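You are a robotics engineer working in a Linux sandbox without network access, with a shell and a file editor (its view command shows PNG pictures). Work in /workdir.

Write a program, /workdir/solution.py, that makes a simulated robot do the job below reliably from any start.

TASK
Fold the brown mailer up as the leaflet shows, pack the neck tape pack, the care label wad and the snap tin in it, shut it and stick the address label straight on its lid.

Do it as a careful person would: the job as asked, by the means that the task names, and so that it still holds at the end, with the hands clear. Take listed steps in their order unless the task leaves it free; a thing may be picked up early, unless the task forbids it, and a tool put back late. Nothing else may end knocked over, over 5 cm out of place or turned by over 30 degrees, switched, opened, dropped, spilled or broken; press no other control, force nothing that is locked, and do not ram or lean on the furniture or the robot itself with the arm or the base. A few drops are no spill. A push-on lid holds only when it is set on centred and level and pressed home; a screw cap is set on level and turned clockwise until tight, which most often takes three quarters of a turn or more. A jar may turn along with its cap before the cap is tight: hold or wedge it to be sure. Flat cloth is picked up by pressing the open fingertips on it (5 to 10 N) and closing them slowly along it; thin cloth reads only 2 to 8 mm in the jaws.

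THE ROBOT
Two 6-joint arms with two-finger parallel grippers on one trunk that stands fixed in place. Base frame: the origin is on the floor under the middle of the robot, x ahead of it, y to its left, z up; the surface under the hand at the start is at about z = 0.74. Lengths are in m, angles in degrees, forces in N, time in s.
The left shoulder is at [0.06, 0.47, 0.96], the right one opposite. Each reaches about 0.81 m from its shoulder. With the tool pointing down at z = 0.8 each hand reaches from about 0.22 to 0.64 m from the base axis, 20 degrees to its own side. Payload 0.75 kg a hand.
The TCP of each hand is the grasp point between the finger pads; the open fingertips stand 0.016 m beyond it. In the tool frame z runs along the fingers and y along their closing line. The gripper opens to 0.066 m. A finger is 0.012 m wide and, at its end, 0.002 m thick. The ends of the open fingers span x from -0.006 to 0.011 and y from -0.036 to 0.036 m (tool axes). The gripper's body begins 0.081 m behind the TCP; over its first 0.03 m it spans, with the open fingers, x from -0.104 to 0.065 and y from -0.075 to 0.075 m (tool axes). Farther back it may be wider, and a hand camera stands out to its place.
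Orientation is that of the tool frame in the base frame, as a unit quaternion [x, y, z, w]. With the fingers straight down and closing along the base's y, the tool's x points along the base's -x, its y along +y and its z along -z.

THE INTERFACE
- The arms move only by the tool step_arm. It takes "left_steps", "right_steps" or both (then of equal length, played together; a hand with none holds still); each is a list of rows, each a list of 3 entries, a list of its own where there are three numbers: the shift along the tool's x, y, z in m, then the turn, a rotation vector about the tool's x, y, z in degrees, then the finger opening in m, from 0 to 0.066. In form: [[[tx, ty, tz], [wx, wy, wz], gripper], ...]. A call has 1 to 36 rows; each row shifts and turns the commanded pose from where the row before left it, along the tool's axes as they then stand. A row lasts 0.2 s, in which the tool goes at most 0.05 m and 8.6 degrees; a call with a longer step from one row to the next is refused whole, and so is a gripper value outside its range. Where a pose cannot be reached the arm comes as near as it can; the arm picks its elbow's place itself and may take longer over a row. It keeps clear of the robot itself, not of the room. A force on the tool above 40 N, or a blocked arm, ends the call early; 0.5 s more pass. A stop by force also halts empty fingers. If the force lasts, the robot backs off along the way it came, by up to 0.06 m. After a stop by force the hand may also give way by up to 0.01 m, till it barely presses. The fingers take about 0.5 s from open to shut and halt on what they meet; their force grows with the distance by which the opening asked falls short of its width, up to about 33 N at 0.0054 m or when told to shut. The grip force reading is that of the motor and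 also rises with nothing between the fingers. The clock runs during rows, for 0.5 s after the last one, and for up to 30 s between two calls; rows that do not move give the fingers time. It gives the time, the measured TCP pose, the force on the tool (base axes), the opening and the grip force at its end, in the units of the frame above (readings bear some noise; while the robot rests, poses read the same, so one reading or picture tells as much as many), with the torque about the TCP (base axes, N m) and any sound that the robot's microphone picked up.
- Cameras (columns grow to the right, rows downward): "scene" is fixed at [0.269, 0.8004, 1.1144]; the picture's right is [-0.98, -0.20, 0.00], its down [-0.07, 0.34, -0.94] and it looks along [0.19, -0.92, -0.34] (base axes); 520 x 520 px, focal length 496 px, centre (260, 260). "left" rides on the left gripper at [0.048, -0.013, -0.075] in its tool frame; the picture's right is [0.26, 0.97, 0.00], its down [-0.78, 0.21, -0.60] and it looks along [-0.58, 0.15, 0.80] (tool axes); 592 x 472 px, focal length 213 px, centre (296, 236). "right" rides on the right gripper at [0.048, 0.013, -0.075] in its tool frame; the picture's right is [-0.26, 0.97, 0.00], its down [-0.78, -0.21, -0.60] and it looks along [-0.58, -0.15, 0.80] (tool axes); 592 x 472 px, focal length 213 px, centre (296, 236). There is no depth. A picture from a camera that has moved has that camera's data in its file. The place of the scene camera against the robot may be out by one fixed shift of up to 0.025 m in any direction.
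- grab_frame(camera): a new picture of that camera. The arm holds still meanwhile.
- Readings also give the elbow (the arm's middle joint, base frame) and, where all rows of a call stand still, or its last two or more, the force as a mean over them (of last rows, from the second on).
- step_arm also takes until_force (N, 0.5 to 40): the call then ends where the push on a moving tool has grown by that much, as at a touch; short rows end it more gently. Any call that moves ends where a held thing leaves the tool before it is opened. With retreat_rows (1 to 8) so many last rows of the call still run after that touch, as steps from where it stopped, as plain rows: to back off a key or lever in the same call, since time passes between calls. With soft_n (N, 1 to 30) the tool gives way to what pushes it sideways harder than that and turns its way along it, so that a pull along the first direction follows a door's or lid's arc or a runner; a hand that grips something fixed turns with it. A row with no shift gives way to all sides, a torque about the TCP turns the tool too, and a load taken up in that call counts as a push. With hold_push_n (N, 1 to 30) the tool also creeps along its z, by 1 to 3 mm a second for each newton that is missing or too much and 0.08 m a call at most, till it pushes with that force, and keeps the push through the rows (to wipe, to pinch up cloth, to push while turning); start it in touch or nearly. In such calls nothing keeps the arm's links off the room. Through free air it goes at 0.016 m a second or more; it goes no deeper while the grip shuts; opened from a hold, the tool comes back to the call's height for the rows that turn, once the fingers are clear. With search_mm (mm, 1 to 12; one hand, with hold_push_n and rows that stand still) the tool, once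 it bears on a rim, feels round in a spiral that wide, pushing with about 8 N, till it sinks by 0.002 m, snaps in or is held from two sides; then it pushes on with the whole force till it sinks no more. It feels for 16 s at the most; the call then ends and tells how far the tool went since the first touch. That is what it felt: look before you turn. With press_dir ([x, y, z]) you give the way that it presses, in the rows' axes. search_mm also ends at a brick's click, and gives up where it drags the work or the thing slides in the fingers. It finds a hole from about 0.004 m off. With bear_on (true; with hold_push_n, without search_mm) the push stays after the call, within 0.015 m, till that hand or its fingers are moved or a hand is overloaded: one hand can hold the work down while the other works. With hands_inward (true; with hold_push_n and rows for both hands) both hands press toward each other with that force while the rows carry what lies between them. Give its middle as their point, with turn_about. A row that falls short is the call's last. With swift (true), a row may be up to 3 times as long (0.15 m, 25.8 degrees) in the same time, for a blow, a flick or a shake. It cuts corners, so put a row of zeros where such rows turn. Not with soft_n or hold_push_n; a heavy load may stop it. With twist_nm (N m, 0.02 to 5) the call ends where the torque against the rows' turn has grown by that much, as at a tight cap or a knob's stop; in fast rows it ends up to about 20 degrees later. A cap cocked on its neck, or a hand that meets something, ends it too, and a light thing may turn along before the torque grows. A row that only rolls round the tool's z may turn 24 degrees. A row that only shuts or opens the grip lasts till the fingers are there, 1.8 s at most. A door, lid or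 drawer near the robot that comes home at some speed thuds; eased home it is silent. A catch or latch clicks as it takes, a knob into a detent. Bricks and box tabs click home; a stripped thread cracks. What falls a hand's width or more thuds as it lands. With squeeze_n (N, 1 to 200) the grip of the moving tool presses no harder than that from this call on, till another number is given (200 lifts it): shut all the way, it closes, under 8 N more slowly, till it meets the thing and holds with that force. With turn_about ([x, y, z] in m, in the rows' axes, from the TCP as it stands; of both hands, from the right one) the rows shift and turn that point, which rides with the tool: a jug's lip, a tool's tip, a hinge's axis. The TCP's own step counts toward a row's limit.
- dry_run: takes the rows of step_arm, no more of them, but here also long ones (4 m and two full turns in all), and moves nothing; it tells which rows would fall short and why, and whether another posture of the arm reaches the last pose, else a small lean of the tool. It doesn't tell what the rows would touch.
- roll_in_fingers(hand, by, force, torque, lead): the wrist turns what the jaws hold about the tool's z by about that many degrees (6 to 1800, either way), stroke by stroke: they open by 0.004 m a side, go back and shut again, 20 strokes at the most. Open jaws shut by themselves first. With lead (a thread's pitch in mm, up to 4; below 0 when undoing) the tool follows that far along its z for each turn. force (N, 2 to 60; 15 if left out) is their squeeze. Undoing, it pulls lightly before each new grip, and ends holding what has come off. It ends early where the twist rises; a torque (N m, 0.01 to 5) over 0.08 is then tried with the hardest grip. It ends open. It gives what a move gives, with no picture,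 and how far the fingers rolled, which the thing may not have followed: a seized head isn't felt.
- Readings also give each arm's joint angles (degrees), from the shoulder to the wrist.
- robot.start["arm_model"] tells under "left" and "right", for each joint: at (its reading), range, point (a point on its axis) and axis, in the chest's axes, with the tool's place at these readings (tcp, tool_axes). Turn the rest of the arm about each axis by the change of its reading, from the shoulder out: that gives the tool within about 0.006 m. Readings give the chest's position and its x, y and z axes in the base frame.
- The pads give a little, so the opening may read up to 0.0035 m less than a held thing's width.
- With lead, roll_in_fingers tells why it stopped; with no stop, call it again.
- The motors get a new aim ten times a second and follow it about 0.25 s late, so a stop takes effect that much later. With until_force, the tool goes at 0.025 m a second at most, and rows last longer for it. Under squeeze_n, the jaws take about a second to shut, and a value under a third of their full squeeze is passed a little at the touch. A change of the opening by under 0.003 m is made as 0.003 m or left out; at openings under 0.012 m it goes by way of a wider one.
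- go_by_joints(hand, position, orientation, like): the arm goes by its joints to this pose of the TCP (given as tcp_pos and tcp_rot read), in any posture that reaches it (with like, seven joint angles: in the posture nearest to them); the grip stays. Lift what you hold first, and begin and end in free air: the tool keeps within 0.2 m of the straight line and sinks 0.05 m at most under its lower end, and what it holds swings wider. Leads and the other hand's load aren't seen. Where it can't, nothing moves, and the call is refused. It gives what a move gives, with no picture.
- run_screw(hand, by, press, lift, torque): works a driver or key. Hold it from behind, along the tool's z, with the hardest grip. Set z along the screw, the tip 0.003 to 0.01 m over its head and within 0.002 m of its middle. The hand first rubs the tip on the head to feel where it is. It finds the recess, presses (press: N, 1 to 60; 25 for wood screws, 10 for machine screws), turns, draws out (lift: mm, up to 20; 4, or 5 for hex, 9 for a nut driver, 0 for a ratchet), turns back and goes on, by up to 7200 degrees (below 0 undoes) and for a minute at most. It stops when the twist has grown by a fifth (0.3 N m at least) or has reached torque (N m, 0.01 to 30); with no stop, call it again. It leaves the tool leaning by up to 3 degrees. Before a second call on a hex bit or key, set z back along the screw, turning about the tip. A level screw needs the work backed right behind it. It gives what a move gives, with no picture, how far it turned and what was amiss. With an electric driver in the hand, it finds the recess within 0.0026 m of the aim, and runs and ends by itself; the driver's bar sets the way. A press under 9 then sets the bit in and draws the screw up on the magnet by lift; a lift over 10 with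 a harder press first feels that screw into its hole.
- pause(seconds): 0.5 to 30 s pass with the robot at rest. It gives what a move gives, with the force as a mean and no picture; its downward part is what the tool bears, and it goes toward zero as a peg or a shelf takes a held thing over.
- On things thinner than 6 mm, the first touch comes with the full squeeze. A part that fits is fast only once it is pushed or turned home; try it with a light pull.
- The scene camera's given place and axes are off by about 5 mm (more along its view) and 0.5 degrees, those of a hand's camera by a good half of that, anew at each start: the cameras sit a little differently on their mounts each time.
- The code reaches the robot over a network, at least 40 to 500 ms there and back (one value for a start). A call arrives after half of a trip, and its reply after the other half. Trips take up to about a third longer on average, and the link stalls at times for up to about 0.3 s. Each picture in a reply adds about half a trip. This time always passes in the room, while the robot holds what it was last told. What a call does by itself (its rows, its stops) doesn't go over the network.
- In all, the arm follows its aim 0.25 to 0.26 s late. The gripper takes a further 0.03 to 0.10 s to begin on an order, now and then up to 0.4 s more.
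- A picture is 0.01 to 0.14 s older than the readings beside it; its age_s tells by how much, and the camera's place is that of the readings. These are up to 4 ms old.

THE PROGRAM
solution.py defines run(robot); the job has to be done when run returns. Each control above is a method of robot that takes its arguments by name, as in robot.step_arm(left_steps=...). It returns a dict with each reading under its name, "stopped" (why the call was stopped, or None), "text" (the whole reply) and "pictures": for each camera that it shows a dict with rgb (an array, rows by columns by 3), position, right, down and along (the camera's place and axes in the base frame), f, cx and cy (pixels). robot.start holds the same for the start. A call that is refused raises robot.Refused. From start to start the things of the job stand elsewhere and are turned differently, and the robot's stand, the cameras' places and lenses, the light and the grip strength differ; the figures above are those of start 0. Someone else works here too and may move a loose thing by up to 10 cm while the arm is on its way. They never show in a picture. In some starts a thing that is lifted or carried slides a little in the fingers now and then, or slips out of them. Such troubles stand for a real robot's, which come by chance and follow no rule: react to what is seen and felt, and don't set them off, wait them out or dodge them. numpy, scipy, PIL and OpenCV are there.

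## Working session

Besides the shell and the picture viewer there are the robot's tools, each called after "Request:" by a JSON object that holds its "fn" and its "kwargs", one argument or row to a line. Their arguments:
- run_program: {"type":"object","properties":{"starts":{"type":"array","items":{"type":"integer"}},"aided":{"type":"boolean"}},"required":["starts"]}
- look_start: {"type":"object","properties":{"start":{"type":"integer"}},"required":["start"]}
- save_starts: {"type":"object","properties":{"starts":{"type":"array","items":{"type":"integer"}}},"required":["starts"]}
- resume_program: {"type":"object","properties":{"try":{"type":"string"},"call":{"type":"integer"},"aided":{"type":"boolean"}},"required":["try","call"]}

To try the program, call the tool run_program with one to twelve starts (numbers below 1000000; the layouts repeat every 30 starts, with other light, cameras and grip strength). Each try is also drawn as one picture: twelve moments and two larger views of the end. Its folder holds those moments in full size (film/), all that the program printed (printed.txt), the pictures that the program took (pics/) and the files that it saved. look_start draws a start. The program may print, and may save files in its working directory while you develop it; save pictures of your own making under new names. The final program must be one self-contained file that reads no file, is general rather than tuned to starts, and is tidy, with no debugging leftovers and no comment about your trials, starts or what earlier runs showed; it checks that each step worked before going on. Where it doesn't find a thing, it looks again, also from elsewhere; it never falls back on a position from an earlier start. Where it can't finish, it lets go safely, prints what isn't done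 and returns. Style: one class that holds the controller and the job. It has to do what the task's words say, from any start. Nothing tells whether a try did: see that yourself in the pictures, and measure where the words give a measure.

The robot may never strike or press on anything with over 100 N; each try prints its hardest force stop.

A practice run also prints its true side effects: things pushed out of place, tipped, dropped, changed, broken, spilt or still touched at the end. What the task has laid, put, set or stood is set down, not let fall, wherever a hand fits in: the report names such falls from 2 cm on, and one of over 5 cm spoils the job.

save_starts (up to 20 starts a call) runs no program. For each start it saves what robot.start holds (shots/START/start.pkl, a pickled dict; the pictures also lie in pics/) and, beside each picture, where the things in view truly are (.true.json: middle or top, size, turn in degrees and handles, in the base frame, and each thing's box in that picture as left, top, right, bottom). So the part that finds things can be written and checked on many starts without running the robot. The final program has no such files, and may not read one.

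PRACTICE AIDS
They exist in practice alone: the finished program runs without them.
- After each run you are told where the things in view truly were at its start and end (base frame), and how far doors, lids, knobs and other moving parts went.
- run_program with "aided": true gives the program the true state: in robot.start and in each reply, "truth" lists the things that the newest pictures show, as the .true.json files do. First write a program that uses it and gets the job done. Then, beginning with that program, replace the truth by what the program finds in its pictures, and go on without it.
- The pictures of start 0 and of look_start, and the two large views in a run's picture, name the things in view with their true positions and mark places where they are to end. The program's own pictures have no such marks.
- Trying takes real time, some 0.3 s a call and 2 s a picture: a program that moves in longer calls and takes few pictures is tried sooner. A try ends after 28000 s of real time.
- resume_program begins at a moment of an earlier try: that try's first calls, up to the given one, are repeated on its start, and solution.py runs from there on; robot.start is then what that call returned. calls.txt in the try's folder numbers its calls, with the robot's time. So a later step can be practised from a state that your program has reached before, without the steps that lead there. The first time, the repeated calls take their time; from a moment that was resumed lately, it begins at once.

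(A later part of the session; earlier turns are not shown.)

```bash
cd /workdir; cat src/a_head.py src/c_see.py
```

```text
"""Folds a roll-end mailer, packs it, shuts it and labels it.

Lengths are in metres and angles in degrees. The box frame has its origin under
the middle of the mailer's floor, u toward the lid, v to the left and w up.
"""
import copy
import re
from collections import namedtuple
from contextlib import suppress
from functools import partial
from itertools import product
from operator import methodcaller

import cv2
import numpy as np
from scipy.ndimage import distance_transform_edt, map_coordinates
from scipy.spatial import cKDTree
from scipy.spatial.transform import Rotation

HANDS = ("left", "right")
SIDE = {"left": 1, "right": -1}
OTHER = {"left": "right", "right": "left"}
UP = np.array([0.0, 0.0, 1.0])
DOWN = np.diag([-1.0, 1.0, -1.0])
TABLE = 0.74
PLINTH = (0.184, 0.86)  # the robot's plinth: below this height the hands keep ahead of this x
LEAFLET = (0.62, 0.21)  # the leaflet stands beyond this x, within this y of the middle
SUNDRIES = (0.38, -0.38, 0.8)  # other work stands beyond this x and y, up to this height
MAP_CORNER, MAP_CELL, MAP_CELLS = np.array([0.1, -0.7, TABLE]), 0.005, (140, 290, 44)
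OPEN = 0.066
ROW_TIME = 0.2
NEAR = 0.02  # a camera sees nothing nearer than this

# The arm: links, joint ranges, stiffness (N m a degree) and where the fingertips end.
UPPER_ARM = np.array([0.06, 0.0, 0.3])
FOREARM = 0.3
HAND = 0.1997
TIP = 0.016
RANGES = np.array([[-172, 172], [-101, 67], [20, 175], [-172, 172], [-102, 123.5], [-172, 172]])
EASY = np.array([[-173, 173], [-102, 68], [22, 176], [-173, 173], [8, 124], [-173, 173]])
WRIST_BENT_BACK = np.array([30, 20, 150, 0, -50, 90])  # about the arm's other posture for a shallow tool
STIFFNESS = np.radians([130.0, 190.0, 230.0, 30.0, 60.0, 20.0])

# Spread of an arm's unknowns: joint zeros, joint give, joint play, camera shift and turn, foot shift and tilt.
ARM_SPREAD = np.array([1.0, 0.6, 0.6, 2.0, 2.0, 2.5] + [0.03, 0.08, 0.3, 0.3] + [0.1, 0.1]
                      + [0.0025] * 3 + [0.25] * 3 + [0.001] * 3 + [0.15] * 2)

CARD = 0.003
LID_TOP = 0.065
Aim = namedtuple("Aim", "p turn gap push", defaults=(None, (0.0, 0.0, 0.0)))
Panel = namedtuple("Panel", "parent hinge out outline")
Thing = namedtuple("Thing", "size colour")

# Length, width and height (mm) of the loose things.
THINGS = {"neck tape pack": Thing((70, 36, 17), "olive"), "care label wad": Thing((58, 28, 18), "white"),
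          "snap tin": Thing((43, 43, 18), "blue"), "board": Thing((110, 190, 8), "any"),
          "label": Thing((89, 44, 0), "white")}
FEEDER = (120, 118, 76)
FEEDER_BEHIND = 0.061  # from the middle of the label that it offers
LABEL_HANGS, LABEL_DROOP = np.array([0.011, 0.023, -0.018]), 35  # the held label's middle from the fingertips, and its slope
# Each item's place across the box (mm), and its tilt as it is set down there.
BERTHS = {"neck tape pack": (-49, -18), "care label wad": (53, 18), "snap tin": (4, 0)}


def rot(vector):
    """Rotation matrix of a rotation vector in degrees."""
    return cv2.Rodrigues(np.radians(np.asarray(vector, float)))[0]


def rotvec(matrix):
    return Rotation.from_matrix(matrix).as_rotvec(degrees=True)


def rx(angle):
    return rot([angle, 0, 0])


def ry(angle):
    return rot([0, angle, 0])


def rz(angle):
    return rot([0, 0, angle])


def unit(vector):
    vector = np.asarray(vector, float)
    return vector / (np.linalg.norm(vector, axis=-1, keepdims=True) + 1e-12)


def wrap(angle, period=360.0):
    return (angle + period / 2) % period - period / 2


def facing(heading, lean=0.0, roll=0.0):
    """Tool axes: fingers down and leant toward the heading; without roll the camera is on the lower side."""
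    return rz(heading) @ ry(-lean) @ DOWN @ rz(roll)


def pointing(along, camera):
    """Tool axes from the way the fingers point and the side the camera is on."""
    z = unit(along)
    x = unit(camera - z * np.dot(camera, z))
    return np.column_stack([x, np.cross(z, x), z])


def pose(point, turn, gap=0.0, push=(0, 0, 0), finger=0):
    """An aim from millimetres: for the point between the fingertips, or for the tip of one finger (1 or -1)."""
    return Aim((np.array(point) - finger * turn[:, 1] * gap / 2) / 1000, turn, gap / 1000, np.array(push, float))


def moved(aim, turn, shift):
    return Aim(turn @ aim.p + shift, turn @ aim.turn, aim.gap, turn @ aim.push)


def pushing(aim, *force):
    return aim._replace(push=np.array(force, float))


def shifted(aim, shift):
    return aim._replace(p=aim.p + shift)


def drawn_back(aim, distance):
    return aim._replace(p=aim.p - aim.turn[:, 2] * distance, push=np.zeros(3))


def thinned(points, cell=0.012, top=PLINTH[1] + 0.03):
    """One point for each cell that these points fill, up to a height."""
    points = points[points[:, 2] < top]
    return points[np.unique(np.round(points / cell), axis=0, return_index=True)[1]]


def spread_out(points, places):
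    """Points that go with the mailer, for each of these places of it."""
    return points @ Rotation.from_euler("z", -places[:, 2:], degrees=True).as_matrix() + places[:, None] * (1, 1, 0)


def sin(angle):
    return np.sin(np.radians(angle))


def cos(angle):
    return np.cos(np.radians(angle))


def mailer_panels():
    """The blank as it lies flat: each panel's parent, hinge, way out from the hinge and outline (mm)."""
    def mirrored(half):
        return half + [(u, -v) for u, v in half[::-1]]

    panels = {
        "floor": (None, (0, 0), (1, 0), mirrored([(-56.6, 93.2), (56.6, 93.2)])),
        "front": ("floor", (-56.6, 0), (-1, 0),
                  mirrored([(-109.3, 0.1), (-112.3, 7.3), (-119.6, 10.3), (-119.6, 90), (-56.6, 90)])),
        "back": ("floor", (56.6, 0), (1, 0), mirrored([(56.6, 90), (119.6, 90)])),
        "lid": ("back", (119.6, 0), (1, 0), mirrored([(119.6, 82.3), (229, 82.3)])),
        "tuck": ("lid", (229, 0), (1, 0), mirrored([(229, 77.6), (268.7, 77.6), (281.4, 72.3), (286.7, 59.6)])),
    }
    ear = [(59.7, 90), (59.7, 139.7), (62.7, 142.7), (101.8, 142.7), (116.8, 115.9), (116.8, 90)]
    inner = [(53.9, 163.2), (51, 224.7), (39, 224.7), (38, 227.5), (20, 227.5), (19, 224.7)]
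    wing = [(122, 81.6), (126.5, 98.3), (136, 111.6), (149, 122.8), (166, 136.3), (204.2, 136.3), (223.1, 83),
            (223.1, 81.6)]
    sided = {
        "front ear": ("front", 90, [(-u, v) for u, v in ear]),
        "back ear": ("back", 90, ear),
        "outer": ("floor", 93.2, [(-58.1, 93.2), (-58.1, 156.3), (58.1, 156.3), (58.1, 93.2)]),
        "top": ("outer", 156.3, [(-53.9, 156.3), (-53.9, 163.2), (53.9, 163.2), (53.9, 156.3)]),
        "inner": ("top", 163.2, inner + [(-u, v) for u, v in inner[::-1]]),
        "wing": ("lid", 81.6, wing),
    }
    for hand, side in SIDE.items():
        for name, (parent, hinge, outline) in sided.items():
            parent = f"{hand} {parent}" if parent in sided else parent
            panels[f"{hand} {name}"] = (parent, (0, side * hinge), (0, side), [(u, side * v) for u, v in outline])
    return {name: Panel(parent, np.array([*hinge, 500 * CARD]) / 1000, np.array([*out, 0.0]), np.array(outline) / 1000)
            for name, (parent, hinge, out, outline) in panels.items()}


def block(xs, ys, behind, step=15):
    """Points all over a block of the gripper (mm; tool axes, from the fingertips)."""
    spans = [np.linspace(a, b, max(2, round((b - a) / step) + 1)) for a, b in (xs, ys, behind)]
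    return np.stack(np.meshgrid(*spans), -1).reshape(-1, 3) * (0.001, 0.001, -0.001)


def finger_edges():
    """Points along the four edges of the finger on the +y side (tool axes, from its tip)."""
    behind = np.r_[0:56:4, 60:90:8]
    width = np.interp(behind, (0, 14, 40, 55, 70), (7, 8.5, 21, 28, 24))
    faces = (behind / 16, np.interp(behind, (0, 40, 55), (2.5, 21, 25)))
    return np.vstack([np.c_[2 + side * width, face, -behind] for side in (-1, 1) for face in faces]) / 1000


FINGER = finger_edges()
GRIPPER_BODY = np.vstack([block((-30, 30), (-75, 75), (97, 112)), block((-35, 30), (-30, 30), (125, 230), 30),
                          block((-110, -50), (-25, 25), (112, 150), 20), block((45, 65), (-25, 25), (83, 105), 20)])
PANELS = mailer_panels()
SLOTS = [np.array([(17.5, 84.6), (41.5, 84.6), (41.5, 89.3), (17.5, 89.3)]) * (su, sv) / 1000
         for su in (1, -1) for sv in (1, -1)]
# Where each hand looks at the blank from: u, v and w (mm), heading, lean and roll.
SIGHTINGS = ((100, 50, 200, 30, 0, 0), (90, -20, 110, 50, 25, 0), (40, 40, 70, 60, 12, -70), (20, 100, 100, 60, -5, -20),
             (0, 60, 80, 60, 10, 45), (80, 130, 60, 50, 15, -80), (-30, 100, 130, 70, 20, 20))
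# Where each hand looks for the loose things from: x, y and heading.
LOOKOUTS = ((0.33, 0.33, 0), (0.34, 0.2, 25), (0.3, 0.44, -20), (0.33, 0.14, -10), (0.3, 0.42, 25))
WALLS = {"front": (70, 110), "back": (60, 110), "lid": (-60, 0)}
LID_PINCH = pose((170, 66, 1.5), pointing((-sin(33), -cos(33), 0), np.array([1.0, 0, 0])))
FRONT_PINCH = pose((-100, 40, 1.5), pointing((cos(12), -sin(12), 0), np.array([0, 1.0, 0])))


class Setback(Exception):
    """A step did not work and could not be mended."""


    # ---------------------------------------------------------------- the mailer's shape

    def prepare_model(self):
        """Sample points along all panel edges, and a map of which panel covers each place of the blank."""
        self.cover = np.zeros((1000, 1000), np.uint8)
        points, normals, owners = [], [], []
        outlines = [(i, panel.outline, 1) for i, panel in enumerate(PANELS.values())] + [(0, s, -1) for s in SLOTS]
        for index, outline, way in outlines:
            corners = np.round((outline[:, ::-1] * 2000 + (500, 300)) * 16).astype(np.int32)
            cv2.fillPoly(self.cover, [corners], index + 1 if way > 0 else 0, shift=4)
            way *= np.sign(cv2.contourArea(outline.astype(np.float32), True))
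            for a, b in zip(outline, np.roll(outline, -1, 0)):
                length = np.linalg.norm(b - a)
                if length > 0.006:
                    along = (b - a) / length
                    for x in np.linspace(0.002, length - 0.002, int(length / 0.003)):
                        points.append([*(a + along * x), CARD / 2])
                        normals.append([way * along[1], -way * along[0], 0])
                        owners.append(index)
        self.edge = (np.array(points), np.array(normals), np.array(owners))
        cells = np.argwhere(self.cover[::14, ::14]) * 14
        inside = np.c_[(cells - (300, 500)) / 2000, np.full(len(cells), CARD / 2)]
        self.face = (np.vstack([inside, points[::2]]), np.r_[self.cover[tuple(cells.T)] - 1, owners[::2]])

    @staticmethod
    def folded(angles, box=None):
        """For each panel the rotation and shift that take the flat blank's points to the box frame (or the room)."""
        frames = {}
        for name, panel in PANELS.items():
            if panel.parent is None:
                tilt, heel = ry(angles.get("floor", 0.0)), PANELS["back"].hinge
                shift = heel - tilt @ heel + UP * angles.get("lift", 0.0) / 1000
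                frames[name] = (tilt, shift) if box is None else (rz(box[2]) @ tilt, rz(box[2]) @ shift + (*box[:2], TABLE))
                continue
            turn, shift = frames[panel.parent]
            fold = rot(np.array([panel.out[1], -panel.out[0], 0]) * angles.get(name, 0.0))
            frames[name] = (turn @ fold, shift + turn @ (panel.hinge - fold @ panel.hinge))
        return frames

    def depth_of_card(self, frames, eye, rays):
        """How far along each ray the nearest panel lies (inf where there is none), and which it is."""
        nearest, which = np.full(len(rays), np.inf), np.full(len(rays), -1)
        for index, (turn, shift) in enumerate(frames.values()):
            start, way = turn.T @ (eye - shift), rays @ turn
            for height in (0.0, CARD):
                reach = (height - start[2]) / np.where(abs(way[:, 2]) < 1e-6, 1e-6, way[:, 2])
                cell = np.clip((start[:2] + way[:, :2] * reach[:, None]) * 2000 + (300.5, 500.5), 0, 999).astype(int)
                hit = (self.cover[cell[:, 0], cell[:, 1]] == index + 1) & (reach > 0) & (reach < nearest)
                nearest[hit], which[hit] = reach[hit], index
        return nearest, which

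    def to_box(self, point):
        return (point - np.array([*self.box[:2], TABLE])) @ rz(self.box[2])

    # ---------------------------------------------------------------- pictures

    @staticmethod
    def given_axes(picture):
        return Rotation.from_matrix(np.stack([picture[k] for k in ("right", "down", "along")], 1)).as_matrix()

    def camera_pose(self, view, errors=None):
        hand = view["camera"]
        if hand == "scene":  #D
            return view["position"], self.given_axes(view)  #D
        errors = self.errors[hand] if errors is None else errors
        p, turn = self.true_pose(hand, view["q"], errors)
        place, axes = self.mount[hand]
        return p + turn @ (place + errors[12:15]), turn @ rot(errors[15:18]) @ axes

    def look(self, camera):
        """A new picture with the camera's true pose and the layers that the fits need."""
        view = dict(self.robot.grab_frame(camera=camera)["pictures"][camera], camera=camera)
        if camera in HANDS:
            place, axes = self.mount[camera]
            turn = self.given_axes(view) @ axes.T
            view["q"] = self.solve(camera, view["position"] - turn @ place, turn, self.joints(camera))
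            view["gap"] = self.reading[f"{camera}_finger_gap"]
        view["pose"] = self.camera_pose(view)
        return self.with_layers(view)

    @staticmethod
    def with_layers(view):
        rgb = cv2.GaussianBlur(view["rgb"].astype(np.float32), (0, 0), 0.7)
        dark = cv2.morphologyEx((rgb.max(-1) < 60).astype(np.uint8), cv2.MORPH_OPEN, np.ones((7, 7), np.uint8))
        view.update(blue=rgb[..., 2], brown=(rgb[..., 0] - rgb[..., 2]) / (rgb.sum(-1) + 30),
                    dark=cv2.dilate(dark, np.ones((7, 7), np.uint8)))
        grey = np.percentile(view["brown"][view["dark"] == 0], 15) if (view["dark"] == 0).any() else 0.0
        view["card"] = np.clip((view["brown"] - grey - 0.085) / 0.03, -1, 1) * (view["dark"] == 0)
        return view

    @staticmethod
    def project(view, points, pose=None):
        """Pixels (column, row) and depth of points in the room."""
        eye, axes = pose or view["pose"]
        local = (points - eye) @ axes
        pixels = view["f"] * local[..., :2] / np.maximum(local[..., 2:], 1e-3) + (view["cx"] - 0.5, view["cy"] - 0.5)
        return pixels, local[..., 2]

    @staticmethod
    def rays(view, pixels, pose=None):
        flat = (np.asarray(pixels, float) - (view["cx"] - 0.5, view["cy"] - 0.5)) / view["f"]
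        return unit(np.concatenate([flat, np.ones_like(flat[..., :1])], -1) @ (pose or view["pose"])[1].T)

    @staticmethod
    def sample(layer, pixels, order=1):
        return map_coordinates(layer, [pixels[..., 1], pixels[..., 0]], order=order, mode="nearest")

    def in_sight(self, view, pixels, depth, margin=3):
        rows, columns = view["dark"].shape
        return (depth > 0.02) & np.all((pixels > margin) & (pixels < (columns - margin - 1, rows - margin - 1)), -1)

    def place_points(self, frames, points, owners):
        turns, shifts = (np.array(part) for part in zip(*frames.values()))
        return np.einsum("nij,nj->ni", turns[owners], points) + shifts[owners]

    def match_outline(self, view, frames, radius, pose=None):
        """Finds the card's outline against its background within so many pixels of where the model has it."""
        pose = pose or view["pose"]
        points, normals, owners = self.edge

        def seen(flat):
            return self.project(view, self.place_points(frames, flat, owners), pose)

        pixels, depth = seen(points)
        across = unit(seen(points + np.cross(normals, UP) * 1e-4)[0] - pixels)[:, ::-1] * (-1, 1)
        across *= np.sign(((seen(points + normals * 1e-4)[0] - pixels) * across).sum(1))[:, None]
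        points = points + np.sign(((seen(points + UP * 1e-4)[0] - pixels) * across).sum(1))[:, None] * UP * CARD / 2
        pixels, depth = seen(points)
        keep = self.in_sight(view, pixels, depth)
        for gap in (1.2, 3.0):
            beside = self.rays(view, pixels + across * gap, pose)
            keep &= np.isinf(self.depth_of_card(frames, pose[0], beside)[0])
        points, owners, pixels, across = points[keep], owners[keep], pixels[keep], across[keep]
        steps = np.arange(-radius - 3, radius + 3.01, 0.5)
        line = pixels[:, None] + across[:, None] * steps[:, None]
        blue, brown, dark = self.sample(view["blue"], line), self.sample(view["brown"], line), self.sample(view["dark"], line, 0)
        slope, steps = blue[:, 7:-5] - blue[:, 5:-7], steps[6:-6]
        fading = np.maximum(brown[:, :-12] - brown[:, 12:], brown[:, 2:-10] - brown[:, 8:-4])
        score = slope * (fading > 0.04) * (dark[:, 6:-6] == 0) * (1 - 0.3 * abs(steps) / radius)
        each, best = np.arange(len(score)), score.argmax(1)
        found = (score[each, best] > 4) & (best > 0) & (best < len(steps) - 1)
        best = np.clip(best, 1, len(steps) - 2)
        a, b, c = (slope[each, best + k] for k in (-1, 0, 1))
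        offset = steps[best] + 0.5 * np.clip(0.5 * (a - c) / np.minimum(a - 2 * b + c, -1e-6), -1, 1)
        share = found.sum() / (10 + (dark.max(1) == 0).sum())
        return points[found], owners[found], (pixels + across * offset[:, None])[found], across[found], share

    @staticmethod
    def adjust(misfit, x, spread, noise=None, rounds=3, prior=None):
        """Gauss-Newton with a prior; with a noise level the misfits are weighed robustly. Gives x and its information."""
        prior = np.zeros(len(x)) if prior is None else prior
        for _ in range(rounds):
            r = misfit(x)
            slopes = np.stack([(misfit(x + step) - r) / 0.01 for step in np.diag(spread * 0.01)], 1)
            weight = np.ones(len(r)) if noise is None else 1 / (1 + (r / noise) ** 2) / (2 * noise) ** 2
            information = slopes.T @ (slopes * weight[:, None]) + np.eye(len(x))
            x = x - spread * np.linalg.solve(information, slopes.T @ (weight * r) + (x - prior) / spread)
        return x, information / np.outer(spread, spread)

    @staticmethod
    def climb(score, x, steps):
        """The nearby x with the best score, found by ever smaller steps."""
        best = score(x)
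        for scale in (1, 0.5, 0.25):
            for _ in range(12):
                tried = x + np.vstack([np.diag(steps), -np.diag(steps)]) * scale
                scores = [score(y) for y in tried]
                if max(scores) <= best:
                    break
                x, best = tried[np.argmax(scores)], max(scores)
        return x

    def fit_camera(self, view, roughly):
        """The camera's pose as the mailer's outline tells it, with its information, or None."""
        frames, (eye, axes) = self.folded(self.angles, self.box), self.camera_pose(view)
        spread = np.repeat((0.01, 3.0), 3)

        def at(y):
            return eye + y[:3], rot(y[3:]) @ axes

        x = np.zeros(6)
        if roughly:
            x = self.climb(lambda y: self.agreement([{**view, "pose": at(y)}], self.angles, self.box)
                           - 150 * ((y / spread) ** 2).sum(), x, spread * 0.7)
        for radius in (14, 9, 6, 4, 3, 2):
            points, owners, pixels, across, share = self.match_outline(view, frames, radius, at(x))
            if len(points) < 60:
                return None
            placed = self.place_points(frames, points, owners)

            def misfit(y):
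                return ((self.project(view, placed, at(y))[0] - pixels) * across).sum(1)

            x, information = self.adjust(misfit, x, spread, radius / 4, 4)
        view["share"] = share, np.median(abs(misfit(x)))  #D
        return (*at(x), information) if share > 0.65 and np.median(abs(misfit(x))) < 0.5 else None

    def fit_mailer(self, views, names=(), radii=(20, 12, 6, 3, 2)):
        """Refines the mailer's place and the named folds from its outline. Returns how much of the outline fits."""
        start = np.r_[self.box, [self.angles[n] for n in names]]
        spread = np.r_[0.004, 0.004, 1.6, np.full(len(names), 10.0)]
        x = start.copy()

        def frames_at(y):
            return self.folded({**self.angles, **dict(zip(names, y[3:]))}, y[:3])

        for radius in radii:
            matches = [self.match_outline(view, frames_at(x), radius) for view in views]

            def misfit(y):
                frames = frames_at(y)
                return np.concatenate([((self.project(view, self.place_points(frames, points, owners))[0] - pixels)
                                        * across).sum(1) for view, (points, owners, pixels, across, _) in zip(views, matches)])

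            x = self.adjust(misfit, x, spread, max(radius / 4, 0.7), prior=start)[0]
        self.box = x[:3]
        self.angles.update(zip(names, x[3:]))
        return max(match[-1] for match in matches)

    def silhouette(self, view, frames, names=PANELS):
        """Which pixels these panels cover."""
        eye, axes = view["pose"]
        mask = np.zeros(view["dark"].shape, np.uint8)
        for name in names:
            turn, shift = frames[name]
            outline = PANELS[name].outline
            local = (np.c_[outline, np.full(len(outline), CARD / 2)] @ turn.T + shift - eye) @ axes
            corners = []
            for a, b in zip(local, np.roll(local, -1, 0)):
                if a[2] > NEAR:
                    corners.append(a)
                if (a[2] > NEAR) != (b[2] > NEAR):
                    corners.append(a + (b - a) * (NEAR - a[2]) / (b[2] - a[2]))
            if corners:
                corners = np.array(corners)
                pixels = view["f"] * corners[:, :2] / corners[:, 2:] + (view["cx"] - 0.5, view["cy"] - 0.5)
                cv2.fillPoly(mask, [np.round(pixels * 4).astype(np.int32)], 1, shift=2)
        return mask

    def agreement(self, views, angles, box):
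        """Brown pixels less other pixels under the mailer's silhouette."""
        frames = self.folded(angles, box)
        return sum(float(view["card"][self.silhouette(view, frames) > 0].sum()) for view in views)

    def seek_mailer(self, views):
        """Rough place of the mailer from its silhouette, when it is not where it was."""
        def score(box):
            return self.agreement(views, self.angles, box)

        grid = np.stack(np.meshgrid(*[np.arange(-2, 3)] * 3), -1).reshape(-1, 3) * (0.045, 0.045, 15)
        best = sorted(self.box + grid, key=score)[-4:]
        self.box = max((self.climb(score, box, (0.02, 0.02, 7)) for box in best), key=score)

    def scan_folds(self, views, ranges, step=5.0):
        """Rough folds from the silhouette: each named fold is tried over its range, twice round."""
        for name, (low, high) in list(ranges.items()) * min(2, len(ranges)):
            tried = np.arange(low, high + step / 2, step)
            scores = np.array([self.agreement(views, {**self.angles, name: angle}, self.box) for angle in tried])
            self.angles[name] = tried[np.argmax(scores - 3 * abs(tried - self.angles.get(name, 0.0)))]

    # ---------------------------------------------------------------- finding the blank and calibrating on it

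    def top_view(self, view, layer, corner, size, cell, height):
        """A layer of the picture as seen from above on a level plane, and where it is in sight."""
        x, y = np.meshgrid(corner[0] + cell * np.arange(size[0]), corner[1] + cell * np.arange(size[1]), indexing="ij")
        pixels, depth = self.project(view, np.stack([x, y, np.full_like(x, height)], -1))
        maps = np.clip(pixels, -10, 2000).astype(np.float32)
        return cv2.remap(layer, maps, None, cv2.INTER_LINEAR), self.in_sight(view, pixels, depth)

    def find_blank(self, views):
        """Rough place of the flat blank: where its shape covers the most brown and the least of the table."""
        corner, cell, evidence = np.array([-0.2, -0.8]), 0.004, np.zeros((320, 400), np.float32)
        for view in views:
            brown, seen = self.top_view(view, view["brown"], corner, evidence.shape, cell, TABLE + CARD)
            seen &= self.top_view(view, view["dark"], corner, evidence.shape, cell, TABLE + CARD)[0] == 0
            if seen[80:220, 100:300].sum() > 500:
                low, high = np.percentile(brown[80:220, 100:300][seen[80:220, 100:300]], (15, 97))
                evidence += seen * np.clip((brown - (low + high) / 2) / max(high - low, 0.05) * 4, -1, 1)
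        best = (-np.inf,)
        for yaw in range(-180, 180, 3):
            shape = np.zeros((161, 161), np.float32)
            for panel in PANELS.values():
                cv2.fillPoly(shape, [np.round((panel.outline @ rz(yaw)[:2, :2].T / cell + 80)[:, ::-1]).astype(np.int32)], 1)
            shape = 2 * shape - cv2.dilate(shape, np.ones((9, 9), np.uint8))
            _, score, _, (column, row) = cv2.minMaxLoc(cv2.matchTemplate(evidence, shape, cv2.TM_CCORR))
            best = max(best, (score / (shape > 0).sum(), *(corner + cell * (np.array([row, column]) + 80)), yaw))
        self.box = np.array(best[1:])
        return best[0] > 0.6

    def sight_on_blank(self, view, roughly):
        """Notes with the picture where the camera stood against the blank."""
        fit = self.fit_camera(view, roughly)
        if fit is None:
            return False
        back = np.kron(np.eye(2), rz(-self.box[2]))
        doubt = back @ np.linalg.inv(fit[2]) @ back.T + np.diag([0.0003] * 3 + [0.06] * 3) ** 2
        view["sighting"] = (self.to_box(fit[0]), rz(-self.box[2]) @ fit[1], np.linalg.inv(np.linalg.cholesky(doubt)))
        return True

    def calibrate(self, views):
        """Solves for both arms' errors and the blank's place from the sightings. Returns each one's misfit."""
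        n = len(ARM_SPREAD)
        known = {}

        def misfit(x):
            parts = []
            for index, view in enumerate(views):
                errors = x[:n] if view["camera"] == "left" else x[n:2 * n]
                key = (index, errors.tobytes())
                if key not in known:
                    known[key] = self.camera_pose(view, errors)
                eye, axes = known[key]
                place, turn, weight = view["sighting"]
                back = rz(-x[-1])
                skew = np.degrees(cv2.Rodrigues(back @ axes @ turn.T)[0].ravel())
                parts.append(weight @ np.r_[back @ (eye - (*x[-3:-1], TABLE)) - place, skew])
            return np.concatenate(parts)

        x = np.r_[self.errors["left"], self.errors["right"], self.box]
        spread = np.r_[ARM_SPREAD, ARM_SPREAD, 0.05, 0.05, 10]
        x = self.adjust(misfit, x, spread, rounds=2, prior=np.r_[np.zeros(2 * n), self.box])[0]
        self.errors, self.box = {"left": x[:n], "right": x[n:2 * n]}, x[-3:]
        for h in HANDS:
            p, turn = self.true_pose(h, self.planned[h])
            self.aim[h] = self.aim[h]._replace(p=p + TIP * turn[:, 2], turn=turn)
        return np.linalg.norm(misfit(x).reshape(-1, 6), axis=1)
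```

```bash
cd /workdir; cat src/d_job.py src/f_lid.py src/i_job.py; ls runs/112_start72 | head -30; head -30 runs/112_start72/out.txt | cut -c1-220
```

```text
    def rest_aim(self, hand):
        return Aim(np.array([0.33, SIDE[hand] * 0.36, 0.98]), facing(-SIDE[hand] * 40), OPEN)

    def sight_blank(self, hand):
        """Pictures of the blank in many postures of the arm."""
        side, views = SIDE[hand], []
        for u, v, w, heading, lean, roll in SIGHTINGS:
            aims = [self.placed(pose((u, v, w), facing(-heading, lean + more, roll)), side) for more in range(0, 41, 8)]
            aim = next((aim for aim in aims if self.comfort(hand, aim) > 3), None)
            if aim:
                self.travel(hand, aim, speed=0.18, wait=1)
                views.append(self.look(hand))
        self.move({hand: self.aim[hand]._replace(p=np.r_[self.aim[hand].p[:2], 0.93])}, speed=0.2)
        self.retire(hand)
        return views

    def survey(self):
        """Finds the blank, and uses its known shape to learn where the hands and cameras truly are."""
        for x, lean in ((0.33, -8), (0.35, 0), (0.31, -12)):
            self.errors = {h: np.zeros(len(ARM_SPREAD)) for h in HANDS}
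            for hand in sorted(HANDS, key=lambda h: -SIDE[h] * self.aim[h].p[1]):
                self.jump(hand, np.array([x, SIDE[hand] * 0.2, 1.0]), facing(-SIDE[hand] * 25, lean))
            self.move({h: self.aim[h]._replace(gap=0.0) for h in HANDS}, wait=2)
            if not self.find_blank([self.look(h) for h in HANDS]):
                continue
            self.move({h: self.rest_aim(h) for h in HANDS}, speed=0.2)
            views = self.sight_blank("left") + self.sight_blank("right")
            for roughly in (True, False):
                sightings = [view for view in views if self.sight_on_blank(view, roughly)]
                misfits = self.calibrate(sightings) if sightings else None
            self.say("calibrated", len(sightings), np.round(misfits, 1), self.box * (1000, 1000, 1))  #D
            if min(sum(view["camera"] == h for view in sightings) for h in HANDS) >= 5 and misfits.max() < 5:
                return
        raise Setback("the flat mailer was not found")

    def seek(self, hand, *names):
        """Finds these things, looking from as many places as it takes. Returns those that it does not find."""
        missing = list(names)
        for x, y, heading in LOOKOUTS:
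            aim = Aim(np.array([x, SIDE[hand] * y, 1.0]), facing(SIDE[hand] * heading, 26), OPEN)
            self.travel(hand, aim)
            view = self.look(hand)
            self.white.setdefault(hand, self.table_colour(view))
            for name in list(missing):
                place = self.find([view], name, aim.p + 0.25 * aim.turn[:, 2] - 0.04 * rz(SIDE[hand] * heading)[:, 0], 0.22)
                if place is not None:
                    self.places[name] = place
                    missing.remove(name)
            if not missing:
                break
        self.map_room()
        return missing

    def locate(self, hand, *names):
        missing = self.seek(hand, *names)
        self.check(not missing, f"not found: {', '.join(missing)}")

    def spot(self, hand, name):
        """Looks whether a thing is still about where it was. Returns how far it has gone, or inf."""
        place = self.find([self.look(hand)], name, self.places[name], 0.11)
        if place is None:
            return np.inf
        before, self.places[name] = self.places[name], place
        turned = 0 if name == "snap tin" else wrap(place[2] - before[2], 180)
        return np.linalg.norm(np.r_[(place - before)[:2], turned / 2000])

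    # ---------------------------------------------------------------- lid flaps and shutting

    def bend_flap(self, hand, flap, spot, skews, camera, angle):
        """Pinches a flap of the lid and turns it inward; it springs back to a good half of the angle."""
        name = flap if flap == "tuck" else f"{hand} {flap}"

        def hold(fold, gap=0.0):
            skew = np.interp(fold, (0, 110), skews)
            turn = pointing((-sin(skew), -cos(skew), 0), camera * np.array([-cos(skew), sin(skew), 0]))
            panel = name.replace("right", "left")
            return self.riding(pose((*spot, 1.5), turn, gap), panel, {**self.angles, panel: fold})

        start = hold(self.angles[name], 40)
        self.reach(hand, drawn_back(start, 0.05))
        self.play(hand, start, speed=0.08)
        self.pinch(hand, flap)
        self.play(hand, *map(hold, np.linspace(self.angles[name], angle, 7)), speed=0.06, free=False, wait=10)
        self.snap(name, hand)  #D
        self.angles[name] = 0.56 * angle
        self.play(hand, *map(hold, np.linspace(angle, self.angles[name], 4)), speed=0.06, free=False)
        self.grip(hand, 24)
        self.move({hand: drawn_back(self.aim[hand], 0.05)})

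    def crimp_wing(self, hand, angle):
        """Pushes a wing over and squeezes it against the lid, with one finger behind the lid."""
        def squeeze(fold, radius=40.0, play=0.0):
            v, w = 81.6 + radius * cos(fold) + 1.5 * sin(fold), 1.5 + radius * sin(fold) - 1.5 * cos(fold)
            turn = pointing((-sin(20), -cos(20), 0), np.array([-1.0, 0, 0]))
            return self.riding(pose((186, v + 2, w), turn, w + play, finger=np.sign(turn[2, 1])), "lid", self.angles)

        start = squeeze(self.angles[f"{hand} wing"] - 22, play=22)
        self.reach(hand, drawn_back(start, 0.03))
        self.play(hand, start, *[squeeze(fold, play=12) for fold in np.linspace(self.angles[f"{hand} wing"], 118, 5)],
                  speed=0.05, free=False)
        self.snap("pushed", hand)  #D
        self.play(hand, *map(squeeze, np.linspace(122, angle, 6)), speed=0.02, free=False, wait=2)
        self.say("crimp", self.reading[f"{hand}_finger_gap"], self.aim[hand].gap)  #D
        self.wait(10)
        self.snap("crimped", hand)  #D
        self.play(hand, *[squeeze(fold, play=8) for fold in (150, 135, 120, 100, 80)], speed=0.05, free=False)
        self.move({hand: drawn_back(self.aim[hand], 0.04)})
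        self.angles[f"{hand} wing"] = 0.595 * angle

    def fold_lid_flaps(self, hand):
        """Folds in the wing on this side, and with the left hand the tuck flap too."""
        wing = f"{hand} wing"
        self.stand_by(hand)
        self.hold_wall(OTHER[hand])
        self.glance([hand], {"lid": (-45, -10), wing: (self.angles[wing] - 20, self.angles[wing] + 20)})
        if hand == "left" and self.angles["tuck"] < 45:
            self.bend_flap(hand, "tuck", (271, 58), (25, 20), -1, 115)
            self.stand_by(hand)
            self.glance([hand], {"lid": (-45, -10), "tuck": (40, 90), wing: (0, 30)})
        if self.angles[wing] < 45:
            self.bend_flap(hand, "wing", (186, 122), (55, 25), 1, 105)
        self.crimp_wing(hand, 160)
        self.leave_wall(OTHER[hand])
        self.observe({"lid": (-45, -10), "tuck": (40, 90), wing: (60, 120)})
        self.check(self.angles[wing] > 85, f"the {wing} did not stay folded")

    def pin_wall(self, hand):
        """Presses on top of a side wall from outside, clear of the wing that is to slide in beside it."""
        aim = pose((12, 89.5, 66.5), facing(-90, 38, -90), 0)
        self.reach(hand, drawn_back(aim, 0.05))
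        self.play(hand, shifted(aim, UP * 0.006), speed=0.06)
        self.settle(hand)
        self.play(hand, aim, pushing(aim, 0, 0, -15), speed=0.02, free=False, wait=1)
        self.relax(hand)

    def shut_lid(self, hand):
        """Draws the lid forward, then nips lid and tuck flap so that the flap dips in behind the front wall."""
        def on(panel, u, lid, tuck=0.0):
            return 1000 * self.riding(pose((u, 34, 0), DOWN), panel, {"back": 90, "lid": lid, "tuck": tuck}).p

        def finger(spot, far, lean, gap):
            turn = ry(-lean) @ facing(-90, 4)
            return pose(spot, turn, gap, finger=far * np.sign(turn[0, 1]))

        def draw(lid):
            return finger(on("lid", 211, lid) + (np.interp(lid, (0, 45), (10, 2)), 0, 0), -1, 0, 20)

        def nip(lid, tuck, force=0.0):
            chord = on("lid", 187, lid) - on("tuck", 266, lid, tuck)
            lean = max(-10, np.degrees(np.arctan2(chord[2], chord[0])))
            aim = finger(on("tuck", 266, lid, tuck), -1, lean, min(66, np.linalg.norm(chord)))
            return pushing(aim, *aim.turn[:, 2] * force)

        def shut(lid, lean=0):
            return pushing(finger(on("lid", 187, lid), 1, lean, 62), 0, 0, -3)

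        behind = draw(self.angles["lid"] - 8)
        self.reach(hand, drawn_back(behind, 0.085))
        self.play(hand, behind, speed=0.08)
        self.play(hand, *map(draw, np.linspace(self.angles["lid"], 52, 9)), speed=0.06, free=False, wait=10)
        self.snap("drawn", hand)  #D
        tuck = self.angles["tuck"]
        self.play(hand, draw(38), draw(24), shifted(draw(24), UP * 0.04), shifted(nip(24, tuck), UP * 0.02), speed=0.08)
        self.snap("over", hand, "scene")  #D
        for stage in ([nip(24, tuck), nip(35, tuck + 8, 1), nip(44, 80, 2)], [nip(47, 95, 3), nip(50, 108, 4), nip(52, 119, 5)],
                      [nip(58, 119, 5), nip(65, 115, 5)], [shut(68, 15), shut(80, 8)], [shut(90), pushing(shut(90), 0, 0, -10)]):
            self.play(hand, *stage, speed=0.04, free=False, wait=2)
            self.snap("shutting", hand, "scene"); self.say("aim", 1000 * self.to_box(self.aim[hand].p), self.aim[hand].gap, self.reading[f"{hand}_finger_gap"])  #D

    # ---------------------------------------------------------------- the job

    def let_go(self):
        """Sets down what is carried, opens the fingers and draws the hands clear."""
        for hand in HANDS[::-1]:
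            with suppress(Setback, self.robot.Refused):
                if hand in self.way_back:
                    self.move({hand: self.way_back.pop(hand)}, speed=0.06, free=False)
                self.move({hand: pushing(self.aim[hand], 0, 0, 0)}, free=False)
                self.grip(hand, min(66, 1000 * self.reading[f"{hand}_finger_gap"] + 20), squeeze_n=200)
                if self.aim[hand].p[2] < TABLE + 0.16:
                    self.move({hand: drawn_back(self.aim[hand], 0.08)}, speed=0.08)
        self.angles.update(floor=0, lift=0)

    def make_room(self, stage):
        """Moves the mailer to where a stage can be done."""
        for _ in range(4):
            goal = self.best_place(stage)
            if goal is self.box:
                break
            self.shift(goal)
        self.say("STAGE", str(stage)[22:], self.box * (1000, 1000, 1), min(self.margins.items(), key=lambda m: m[1]))  #D

    def perform(self, *call):
        self.make_room(methodcaller(*call))
        methodcaller(*call)(self)

    def persist(self, step, ranges):
        """Does a step. After a setback it lets go, looks how far these folds have got, and goes on from there."""
        for _ in range(3):
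            try:
                return step()
            except Setback as setback:
                self.say("SETBACK", setback)  #D
                self.let_go()
                self.observe(ranges)
        step()

    def find_everything(self):
        self.survey()
        self.locate("left", "board", *BERTHS)
        self.locate("right", "label")
        self.observe()

    def roll_right_wall(self):
        self.perform("begin_right_wall")
        self.slide(HANDS, [self.best_place(methodcaller("finish_right_wall"))])
        self.finish_right_wall()

    def shut(self):
        self.stand_by("left")
        self.pin_wall("right")
        self.shut_lid("left")
        self.let_up("left")
        self.let_up("right")
        flaps = ("tuck", "left wing", "right wing")
        self.angles.update(dict.fromkeys(("lid", *flaps), 90))
        self.observe({"lid": (20, 90), **dict.fromkeys(flaps, (10, 90))})
        self.check(self.angles["lid"] > 80, "the lid did not stay shut")
        self.check(all(self.angles[flap] > 50 for flap in flaps), "a flap of the lid sticks out")
        self.angles.update(dict.fromkeys(("lid", *flaps), 90))
        self.glance(HANDS)

    def label(self):
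        self.lay_label(self.fetch_label())
        self.press_label()
        self.observe()
        if self.rehearsal is None:
            place = self.find([self.look(h) for h in HANDS], "label", self.box, 0.06)
            self.check(place is not None, "the label is not on the lid")
            self.check(abs(wrap(place[2] - self.box[2] - 90, 180)) < 10, "the label is not straight")

    def shut_and_label(self):
        self.shut()
        self.label()

    def shut_with_room_to_label(self):
        self.make_room(methodcaller("shut_and_label"))
        self.shut()

    def steps(self):
        """The job in order: what each step is, and what does it."""
        def persistently(step, ranges):
            return partial(self.persist, step, ranges)

        def stage(*call):
            return partial(self.perform, *call)

        def side(hand):
            return {f"{hand} outer": (0, 90), f"{hand} top": (0, 90), f"{hand} inner": (0, 110)}

        yield "finding the things", self.find_everything
        yield "the front and back walls", persistently(
            stage("raise_walls"), {"back": (0, 110), "lid": (-60, 10), "front": (0, 110), "left wing": (0, 45)})
        for hand, wall in product(HANDS, ("back", "front")):
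            yield f"the {hand} {wall} ear", persistently(stage("fold_ear", hand, wall), {**WALLS, f"{hand} {wall} ear": (-60, 110)})
        yield "the left wall", persistently(stage("roll_left_wall"), side("left"))
        yield "the right wall", persistently(self.roll_right_wall, side("right"))
        for hand in HANDS:
            yield f"the lid's {hand} flaps", persistently(
                stage("fold_lid_flaps", hand), {"lid": (-50, 0), "tuck": (0, 90), f"{hand} wing": (0, 120)})
        yield "packing", persistently(stage("pack"), {})
        yield "shutting the lid", persistently(self.shut_with_room_to_label, {"lid": (-40, 90), "tuck": (0, 100)})
        yield "the label", self.label

    def work(self):
        steps = list(self.steps())
        for index, (_, step) in enumerate(steps):
            try:
                step()
            except Exception as trouble:
                self.let_go()
                print(f"Stopped: {trouble}. Not done: {', '.join(name for name, _ in steps[index:])}.")
                return
        print("The mailer is folded, packed, shut and labelled.")
calls.txt
film
film.png
out.txt
pics
printed.txt
solution.py
trace.txt
ERROR TypeError("unsupported operand type(s) for *: 'NoneType' and 'float'") run:2135 > nextstep:2131 > go:2114 > find_everything:1945 > survey:1100 > round:3710 > _wrapfunc:54 > _wrapit:46
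```

```bash
cd /workdir; ls runs/112_start72/pics; cat runs/112_start72/calls.txt | cut -c1-160 | head -50; cat dev.py; cat seq.py; cat off.py
```

```text
000_left.json
000_left.png
000_right.json
000_right.png
000_scene.json
000_scene.png
004_left.json
004_left.png
005_right.json
005_right.png
010_left.json
010_left.png
012_left.json
012_left.png
014_left.json
014_left.png
017_left.json
017_left.png
021_left.json
021_left.png
1 1.7 s go_by_joints
2 3.1 s go_by_joints
3 4.4 s step_arm
4 4.5 s grab_frame
5 4.6 s grab_frame
6 6.5 s step_arm
7 13.6 s step_arm
8 13.7 s grab_frame
9 15.6 s step_arm
10 15.7 s grab_frame
11 18.6 s step_arm
12 18.6 s grab_frame
13 21.1 s step_arm
14 21.2 s grab_frame
15 29.2 s step_arm
16 30.8 s step_arm
17 30.9 s grab_frame
18 32.2 s step_arm
19 37.4 s step_arm
20 38.5 s step_arm
21 39.7 s step_arm

import pickle as _pk, time as _time, os as _os
np.set_printoptions(linewidth=220, suppress=True, precision=1)
class Spy:
    strict=False
    def __init__(s, robot):
        s.r=robot; s.start=robot.start; s.Refused=robot.Refused; s.n=0; s.truth={}; s.last=robot.start; s.note(robot.start); s.pics=0; s.job=None
    def note(s, r):
        for t in r.get('truth') or []: s.truth[t['name'].replace('brown mailer ','')]=dict(t,n=s.n)
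    def __getattr__(s, name):
        f=getattr(s.r,name)
        def g(**k):
            r=f(**k); s.n+=1; s.note(r); s.last=r
            if s.job is not None and name!='grab_frame': s.job.trace(r,name,k)
            if r.get('stopped'):
                say('  STOP',s.n,name,r['stopped'][:110])
                if s.strict and 'left the tool' not in r['stopped']: raise SystemExit
            for line in r['text'].split('\n'):
                if not line.startswith(('time_s','left_','right_','chest','left joints','right joints','taken','stopped','stops so far')): say('  text',s.n,line[:160])
            return r
        return g
_trace=open('trace.txt','w')
_out=open('out.txt','w')
def say(*a):
    import builtins; builtins.print(*a,file=_out,flush=True)
print=say
SHORT={'front wall':'F','back wall':'B','lid':'L','tuck flap':'T','left front ear':'lfe','left back ear':'lbe','right front ear':'rfe','right back ear':'rbe','left outer wall':'lo','left wall top':'lt','left inner wall':'li','right outer wall':'ro','right wall top':'rt','right inner wall':'ri','left lid wing':'lw','right lid wing':'rw'}
LONG={'front wall':'front','back wall':'back','lid':'lid','tuck flap':'tuck','left outer wall':'left outer','left wall top':'left top','left inner wall':'left inner','right outer wall':'right outer','right wall top':'right top','right inner wall':'right inner','left lid wing':'left wing','right lid wing':'right wing'}
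class Dev(MailerJob):
    quiet=[k for k in SHORT if False]
    def __init__(s, robot, state=None):
        s.spy=Spy(robot); s.k=0; s.clicks=0; s.adrift=set(); s.way_back={}; s.rehearsal=None; s.spy.job=s
        if state is None: super().__init__(s.spy)
        else:
            d=_pk.load(open(state,'rb')); s.__dict__.update({k:Aim(*v[1:]) if isinstance(v,tuple) and isinstance(v[0],str) and v[0]=='Aim' else v for k,v in d['d'].items()}); s.aim={h:Aim(*a) for h,a in s.aim.items()}; s.spy.n=d['n']; s.spy.truth=d['truth']; s.robot=s.spy; s.prepare_model(); s.map_room() if 'places' in d['d'] else s.truth_obstacles()
    def mark(s, name):
        d={k:v for k,v in s.__dict__.items() if k not in('robot','spy','cover','edge','face','distances','k')}
        d['aim']={h:tuple(a) for h,a in s.aim.items()}
        d={k:('Aim',)+tuple(v) if isinstance(v,Aim) else v for k,v in d.items()}
        d['reading']={k:v for k,v in s.reading.items() if k!='pictures'}
        _pk.dump(dict(d=d,n=s.spy.n,truth=s.spy.truth),open(f'{name}.pkl','wb')); say('MARK',name,'call',s.spy.n,'t',s.reading['time_s'])
    def tell(s, tag=''):
        T=s.spy.truth; m=T.get('brown mailer'); o=''
        if m: o+=f"box {m['centre']} {m['yaw']+90:.0f} t{m['tilt']} "
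        o+=' '.join(f"{SHORT[k]}={t['now']:.0f}"+('' if t['n']==s.spy.n else '?') for k,t in sorted(T.items(),key=lambda kv:list(SHORT).index(kv[0]) if kv[0] in SHORT else 0) if k in SHORT and abs(t["now"])>0.7 and k not in s.quiet)
        say(f'[{s.spy.n}]',tag,o,'|',' '.join(f"{h[0]}{s.to_box(s.tip(h)[0])*1000} F{np.round(s.force(h)).astype(int)}" for h in HANDS if s.tip(h)[0][2]<0.96))
    def snap(s, tag, *cams):
        if s.rehearsal is not None: return
        n0=s.spy.n; vs=[s.look(c) for c in cams or ('scene',)]; s.keep(vs,tag)
        for t in s.spy.truth.values():
            if t['n']>n0: t['n']=s.spy.n
        s.tell(tag); return vs
    def true_angles(s):
        for k,t in s.spy.truth.items():
            if k in SHORT: s.angles[LONG.get(k,k)]=t['now']
    def force(s,h): return np.array(s.reading[f'{h}_wrist_force'])
    def say(s,*a):
        if s.rehearsal is None: say('   ',*a)
    def seen(s,views,names=(),share=0):
        s.keep(views,'see'); n0=s.spy.n-len(views)
        for t in s.spy.truth.values():
            if t['n']>n0: t['n']=s.spy.n
        s.tell('see'); say('      fit',round(share,2),s.box*(1000,1000,1),{k:round(float(s.angles[k]),1) for k in names or ()})
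        _pk.dump(([{k:v for k,v in w.items() if k not in('blue','brown','dark','card')} for w in views],s.box,dict(s.angles),dict(s.spy.truth)),open(f'view{s.spy.n}.pkl','wb'))
    def keep(s,views,tag):
        for v in views:
            s.k+=1; im=v['rgb'] if v['camera']=='scene' else v['rgb'][::-1,::-1]
            im=np.ascontiguousarray(im[...,::-1]); cv2.putText(im,f'{s.k} {tag} {s.spy.n}',(6,18),0,0.6,(0,255,255),2); cv2.imwrite(f's{s.k:03d}.png',im)
    def truth_obstacles(s,T=None):
        T=T or s.spy.truth; s.places={}; s.white=getattr(s,'white',{})
        for n,k in (('label','address label'),('board','snap tin'))+tuple((n,n) for n in BERTHS):
            if k in T: s.places[n]=np.array([*T[k]['centre'][:2],T[k]['yaw']])
        s.map_room()
    def found(s,views,name,place,share):
        s.keep(views,name[:5]); t=s.spy.truth.get({'label':'address label','board':'trim board'}.get(name,name))
        say(f'[{s.spy.n}] find',name,s.shares[:2],place*(1000,1000,1),'err',t and np.r_[1000*(place[:2]-t['centre'][:2]),wrap(place[2]-t['yaw'],180)],t and (t['centre'][2],t['tilt'],s.spy.n-t['n']))
        _pk.dump(([{k:v for k,v in w.items() if k not in('blue','brown','dark','card')} for w in views],s.box,dict(s.angles),dict(s.spy.truth),dict(s.mount),dict(s.white),dict(s.places)),open(f'find{s.spy.n}.pkl','wb'))
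    def dump(s,views,tag):
        s.keep(views,tag)
        _pk.dump(([{k:v for k,v in w.items() if k not in('blue','brown','dark','card')} for w in views],s.box,dict(s.angles),dict(s.spy.truth),dict(s.mount),dict(s.white),{h:tuple(s.tip(h))+(s.reading[f'{h}_finger_gap'],) for h in HANDS}),open(f'{tag}{s.spy.n}.pkl','wb'))
    def trace(s,r,name,k):
        import traceback
        s.reading=r; fn=[f.name for f in traceback.extract_stack() if f.name not in('g','send','move','play','play_both','trace','run','go','<lambda>','perform','<module>','reach')][-2:]
        o=f"{s.spy.n} t{r['time_s']:.0f} {'>'.join(fn)} "
        for h in HANDS:
            if f'{h}_steps' in k or k.get('hand')==h or name=='pause':
                p,t=s.tip(h); o+=f"{h[0]}x{len(k.get(h+'_steps',()))} {1000*s.to_box(p)} F{np.round(s.force(h)).astype(int)} g{1000*r[h+'_finger_gap']:.1f} "
        _trace.write(o+(r['stopped'] or '')[:200]+'\n'); _trace.flush()
NAMES=['cal','walls','lbe','lears','rbe','ears','left','right','lwing','wings','packed','shut','done']
def go(robot,state=None,last=None):
    j=Dev(robot,state); j.way_back=dict(j.way_back)
    at=NAMES.index(_os.path.basename(state)[:-4])+1 if state else 0
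    for n,(_,f) in list(zip(NAMES,j.steps()))[at:]:
        f()
        if n=='done': j.snap('end','scene','left','right')
        j.mark(n)
        if n==last: break
    return j
def which(robot):
    import glob
    t=robot.start['time_s']
    if t==0: return None
    for f in sorted(glob.glob('/workdir/runs/*/out.txt'))[::-1]:
        for m in re.finditer(r'MARK (\w+) call \d+ t ([\d.]+)',open(f).read()):
            if -0.1<t-float(m[2])<3:
                p=_os.path.dirname(f)+f'/{m[1]}.pkl'
                if np.allclose(_pk.load(open(p,'rb'))['d']['reading']['left_tcp_pos'],robot.start['left_tcp_pos'],atol=0.002): return p
    raise RuntimeError('no mark')
def nextstep(robot,n=99):
    p=which(robot)
    return go(robot,p,NAMES[min(len(NAMES)-1,(NAMES.index(_os.path.basename(p)[:-4]) if p else -1)+n)])
import glob,pickle,numpy as np,os
os.makedirs('/tmp/off',exist_ok=True)
def load(state='/workdir/runs/010_start5/cal.pkl'):
    g={}
    src=''.join(open(f).read() for f in sorted(glob.glob('/workdir/src/*.py'))+['/workdir/dev.py']); g['SRC']=src
    src=src.replace("open('moves.pkl'","open('/tmp/off/moves.pkl'").replace("open('trace.txt'","open('/tmp/off/trace.txt'").replace("open('out.txt','w')","__import__('sys').stdout")
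    exec(compile(src,'sol','exec'),g)
    class R: start={}; Refused=Exception
    return g,g['Dev'](R(),state)


def check(g,j,tag,aims,angles={}):
    from scipy.spatial.distance import cdist
    C=j.card_points(angles,j.box); names=list(g['PANELS']); P={}; o=tag+': '
    for h,a in aims.items():
        pts=j.hull(a); P[h]=pts; d=cdist(pts,C).min(0)
        near=sorted(((d[j.face[1]==i].min(),n) for i,n in enumerate(names)))[:3]
        q=j.joints_for(h,a.p,a.turn)
        o+=f"{h[0]} q={None if q is None else np.round(q).astype(int)} ease={j.comfort(h,a):.0f} low={1000*(pts[:,2].min()-0.74):.0f} "+' '.join(f'{k}:{v*1000:.0f}' for v,k in near if v<0.02)+' | '
    if len(P)==2: o+=f"hands {1000*cdist(*P.values()).min():.0f}"
    print(o)
def show(b,n=5):
    print(len(b))
    for x in b[:n]: print('   ',round(x[1]*1000),round(x[2]),np.array(x[3])*1000,x[4:7])
```

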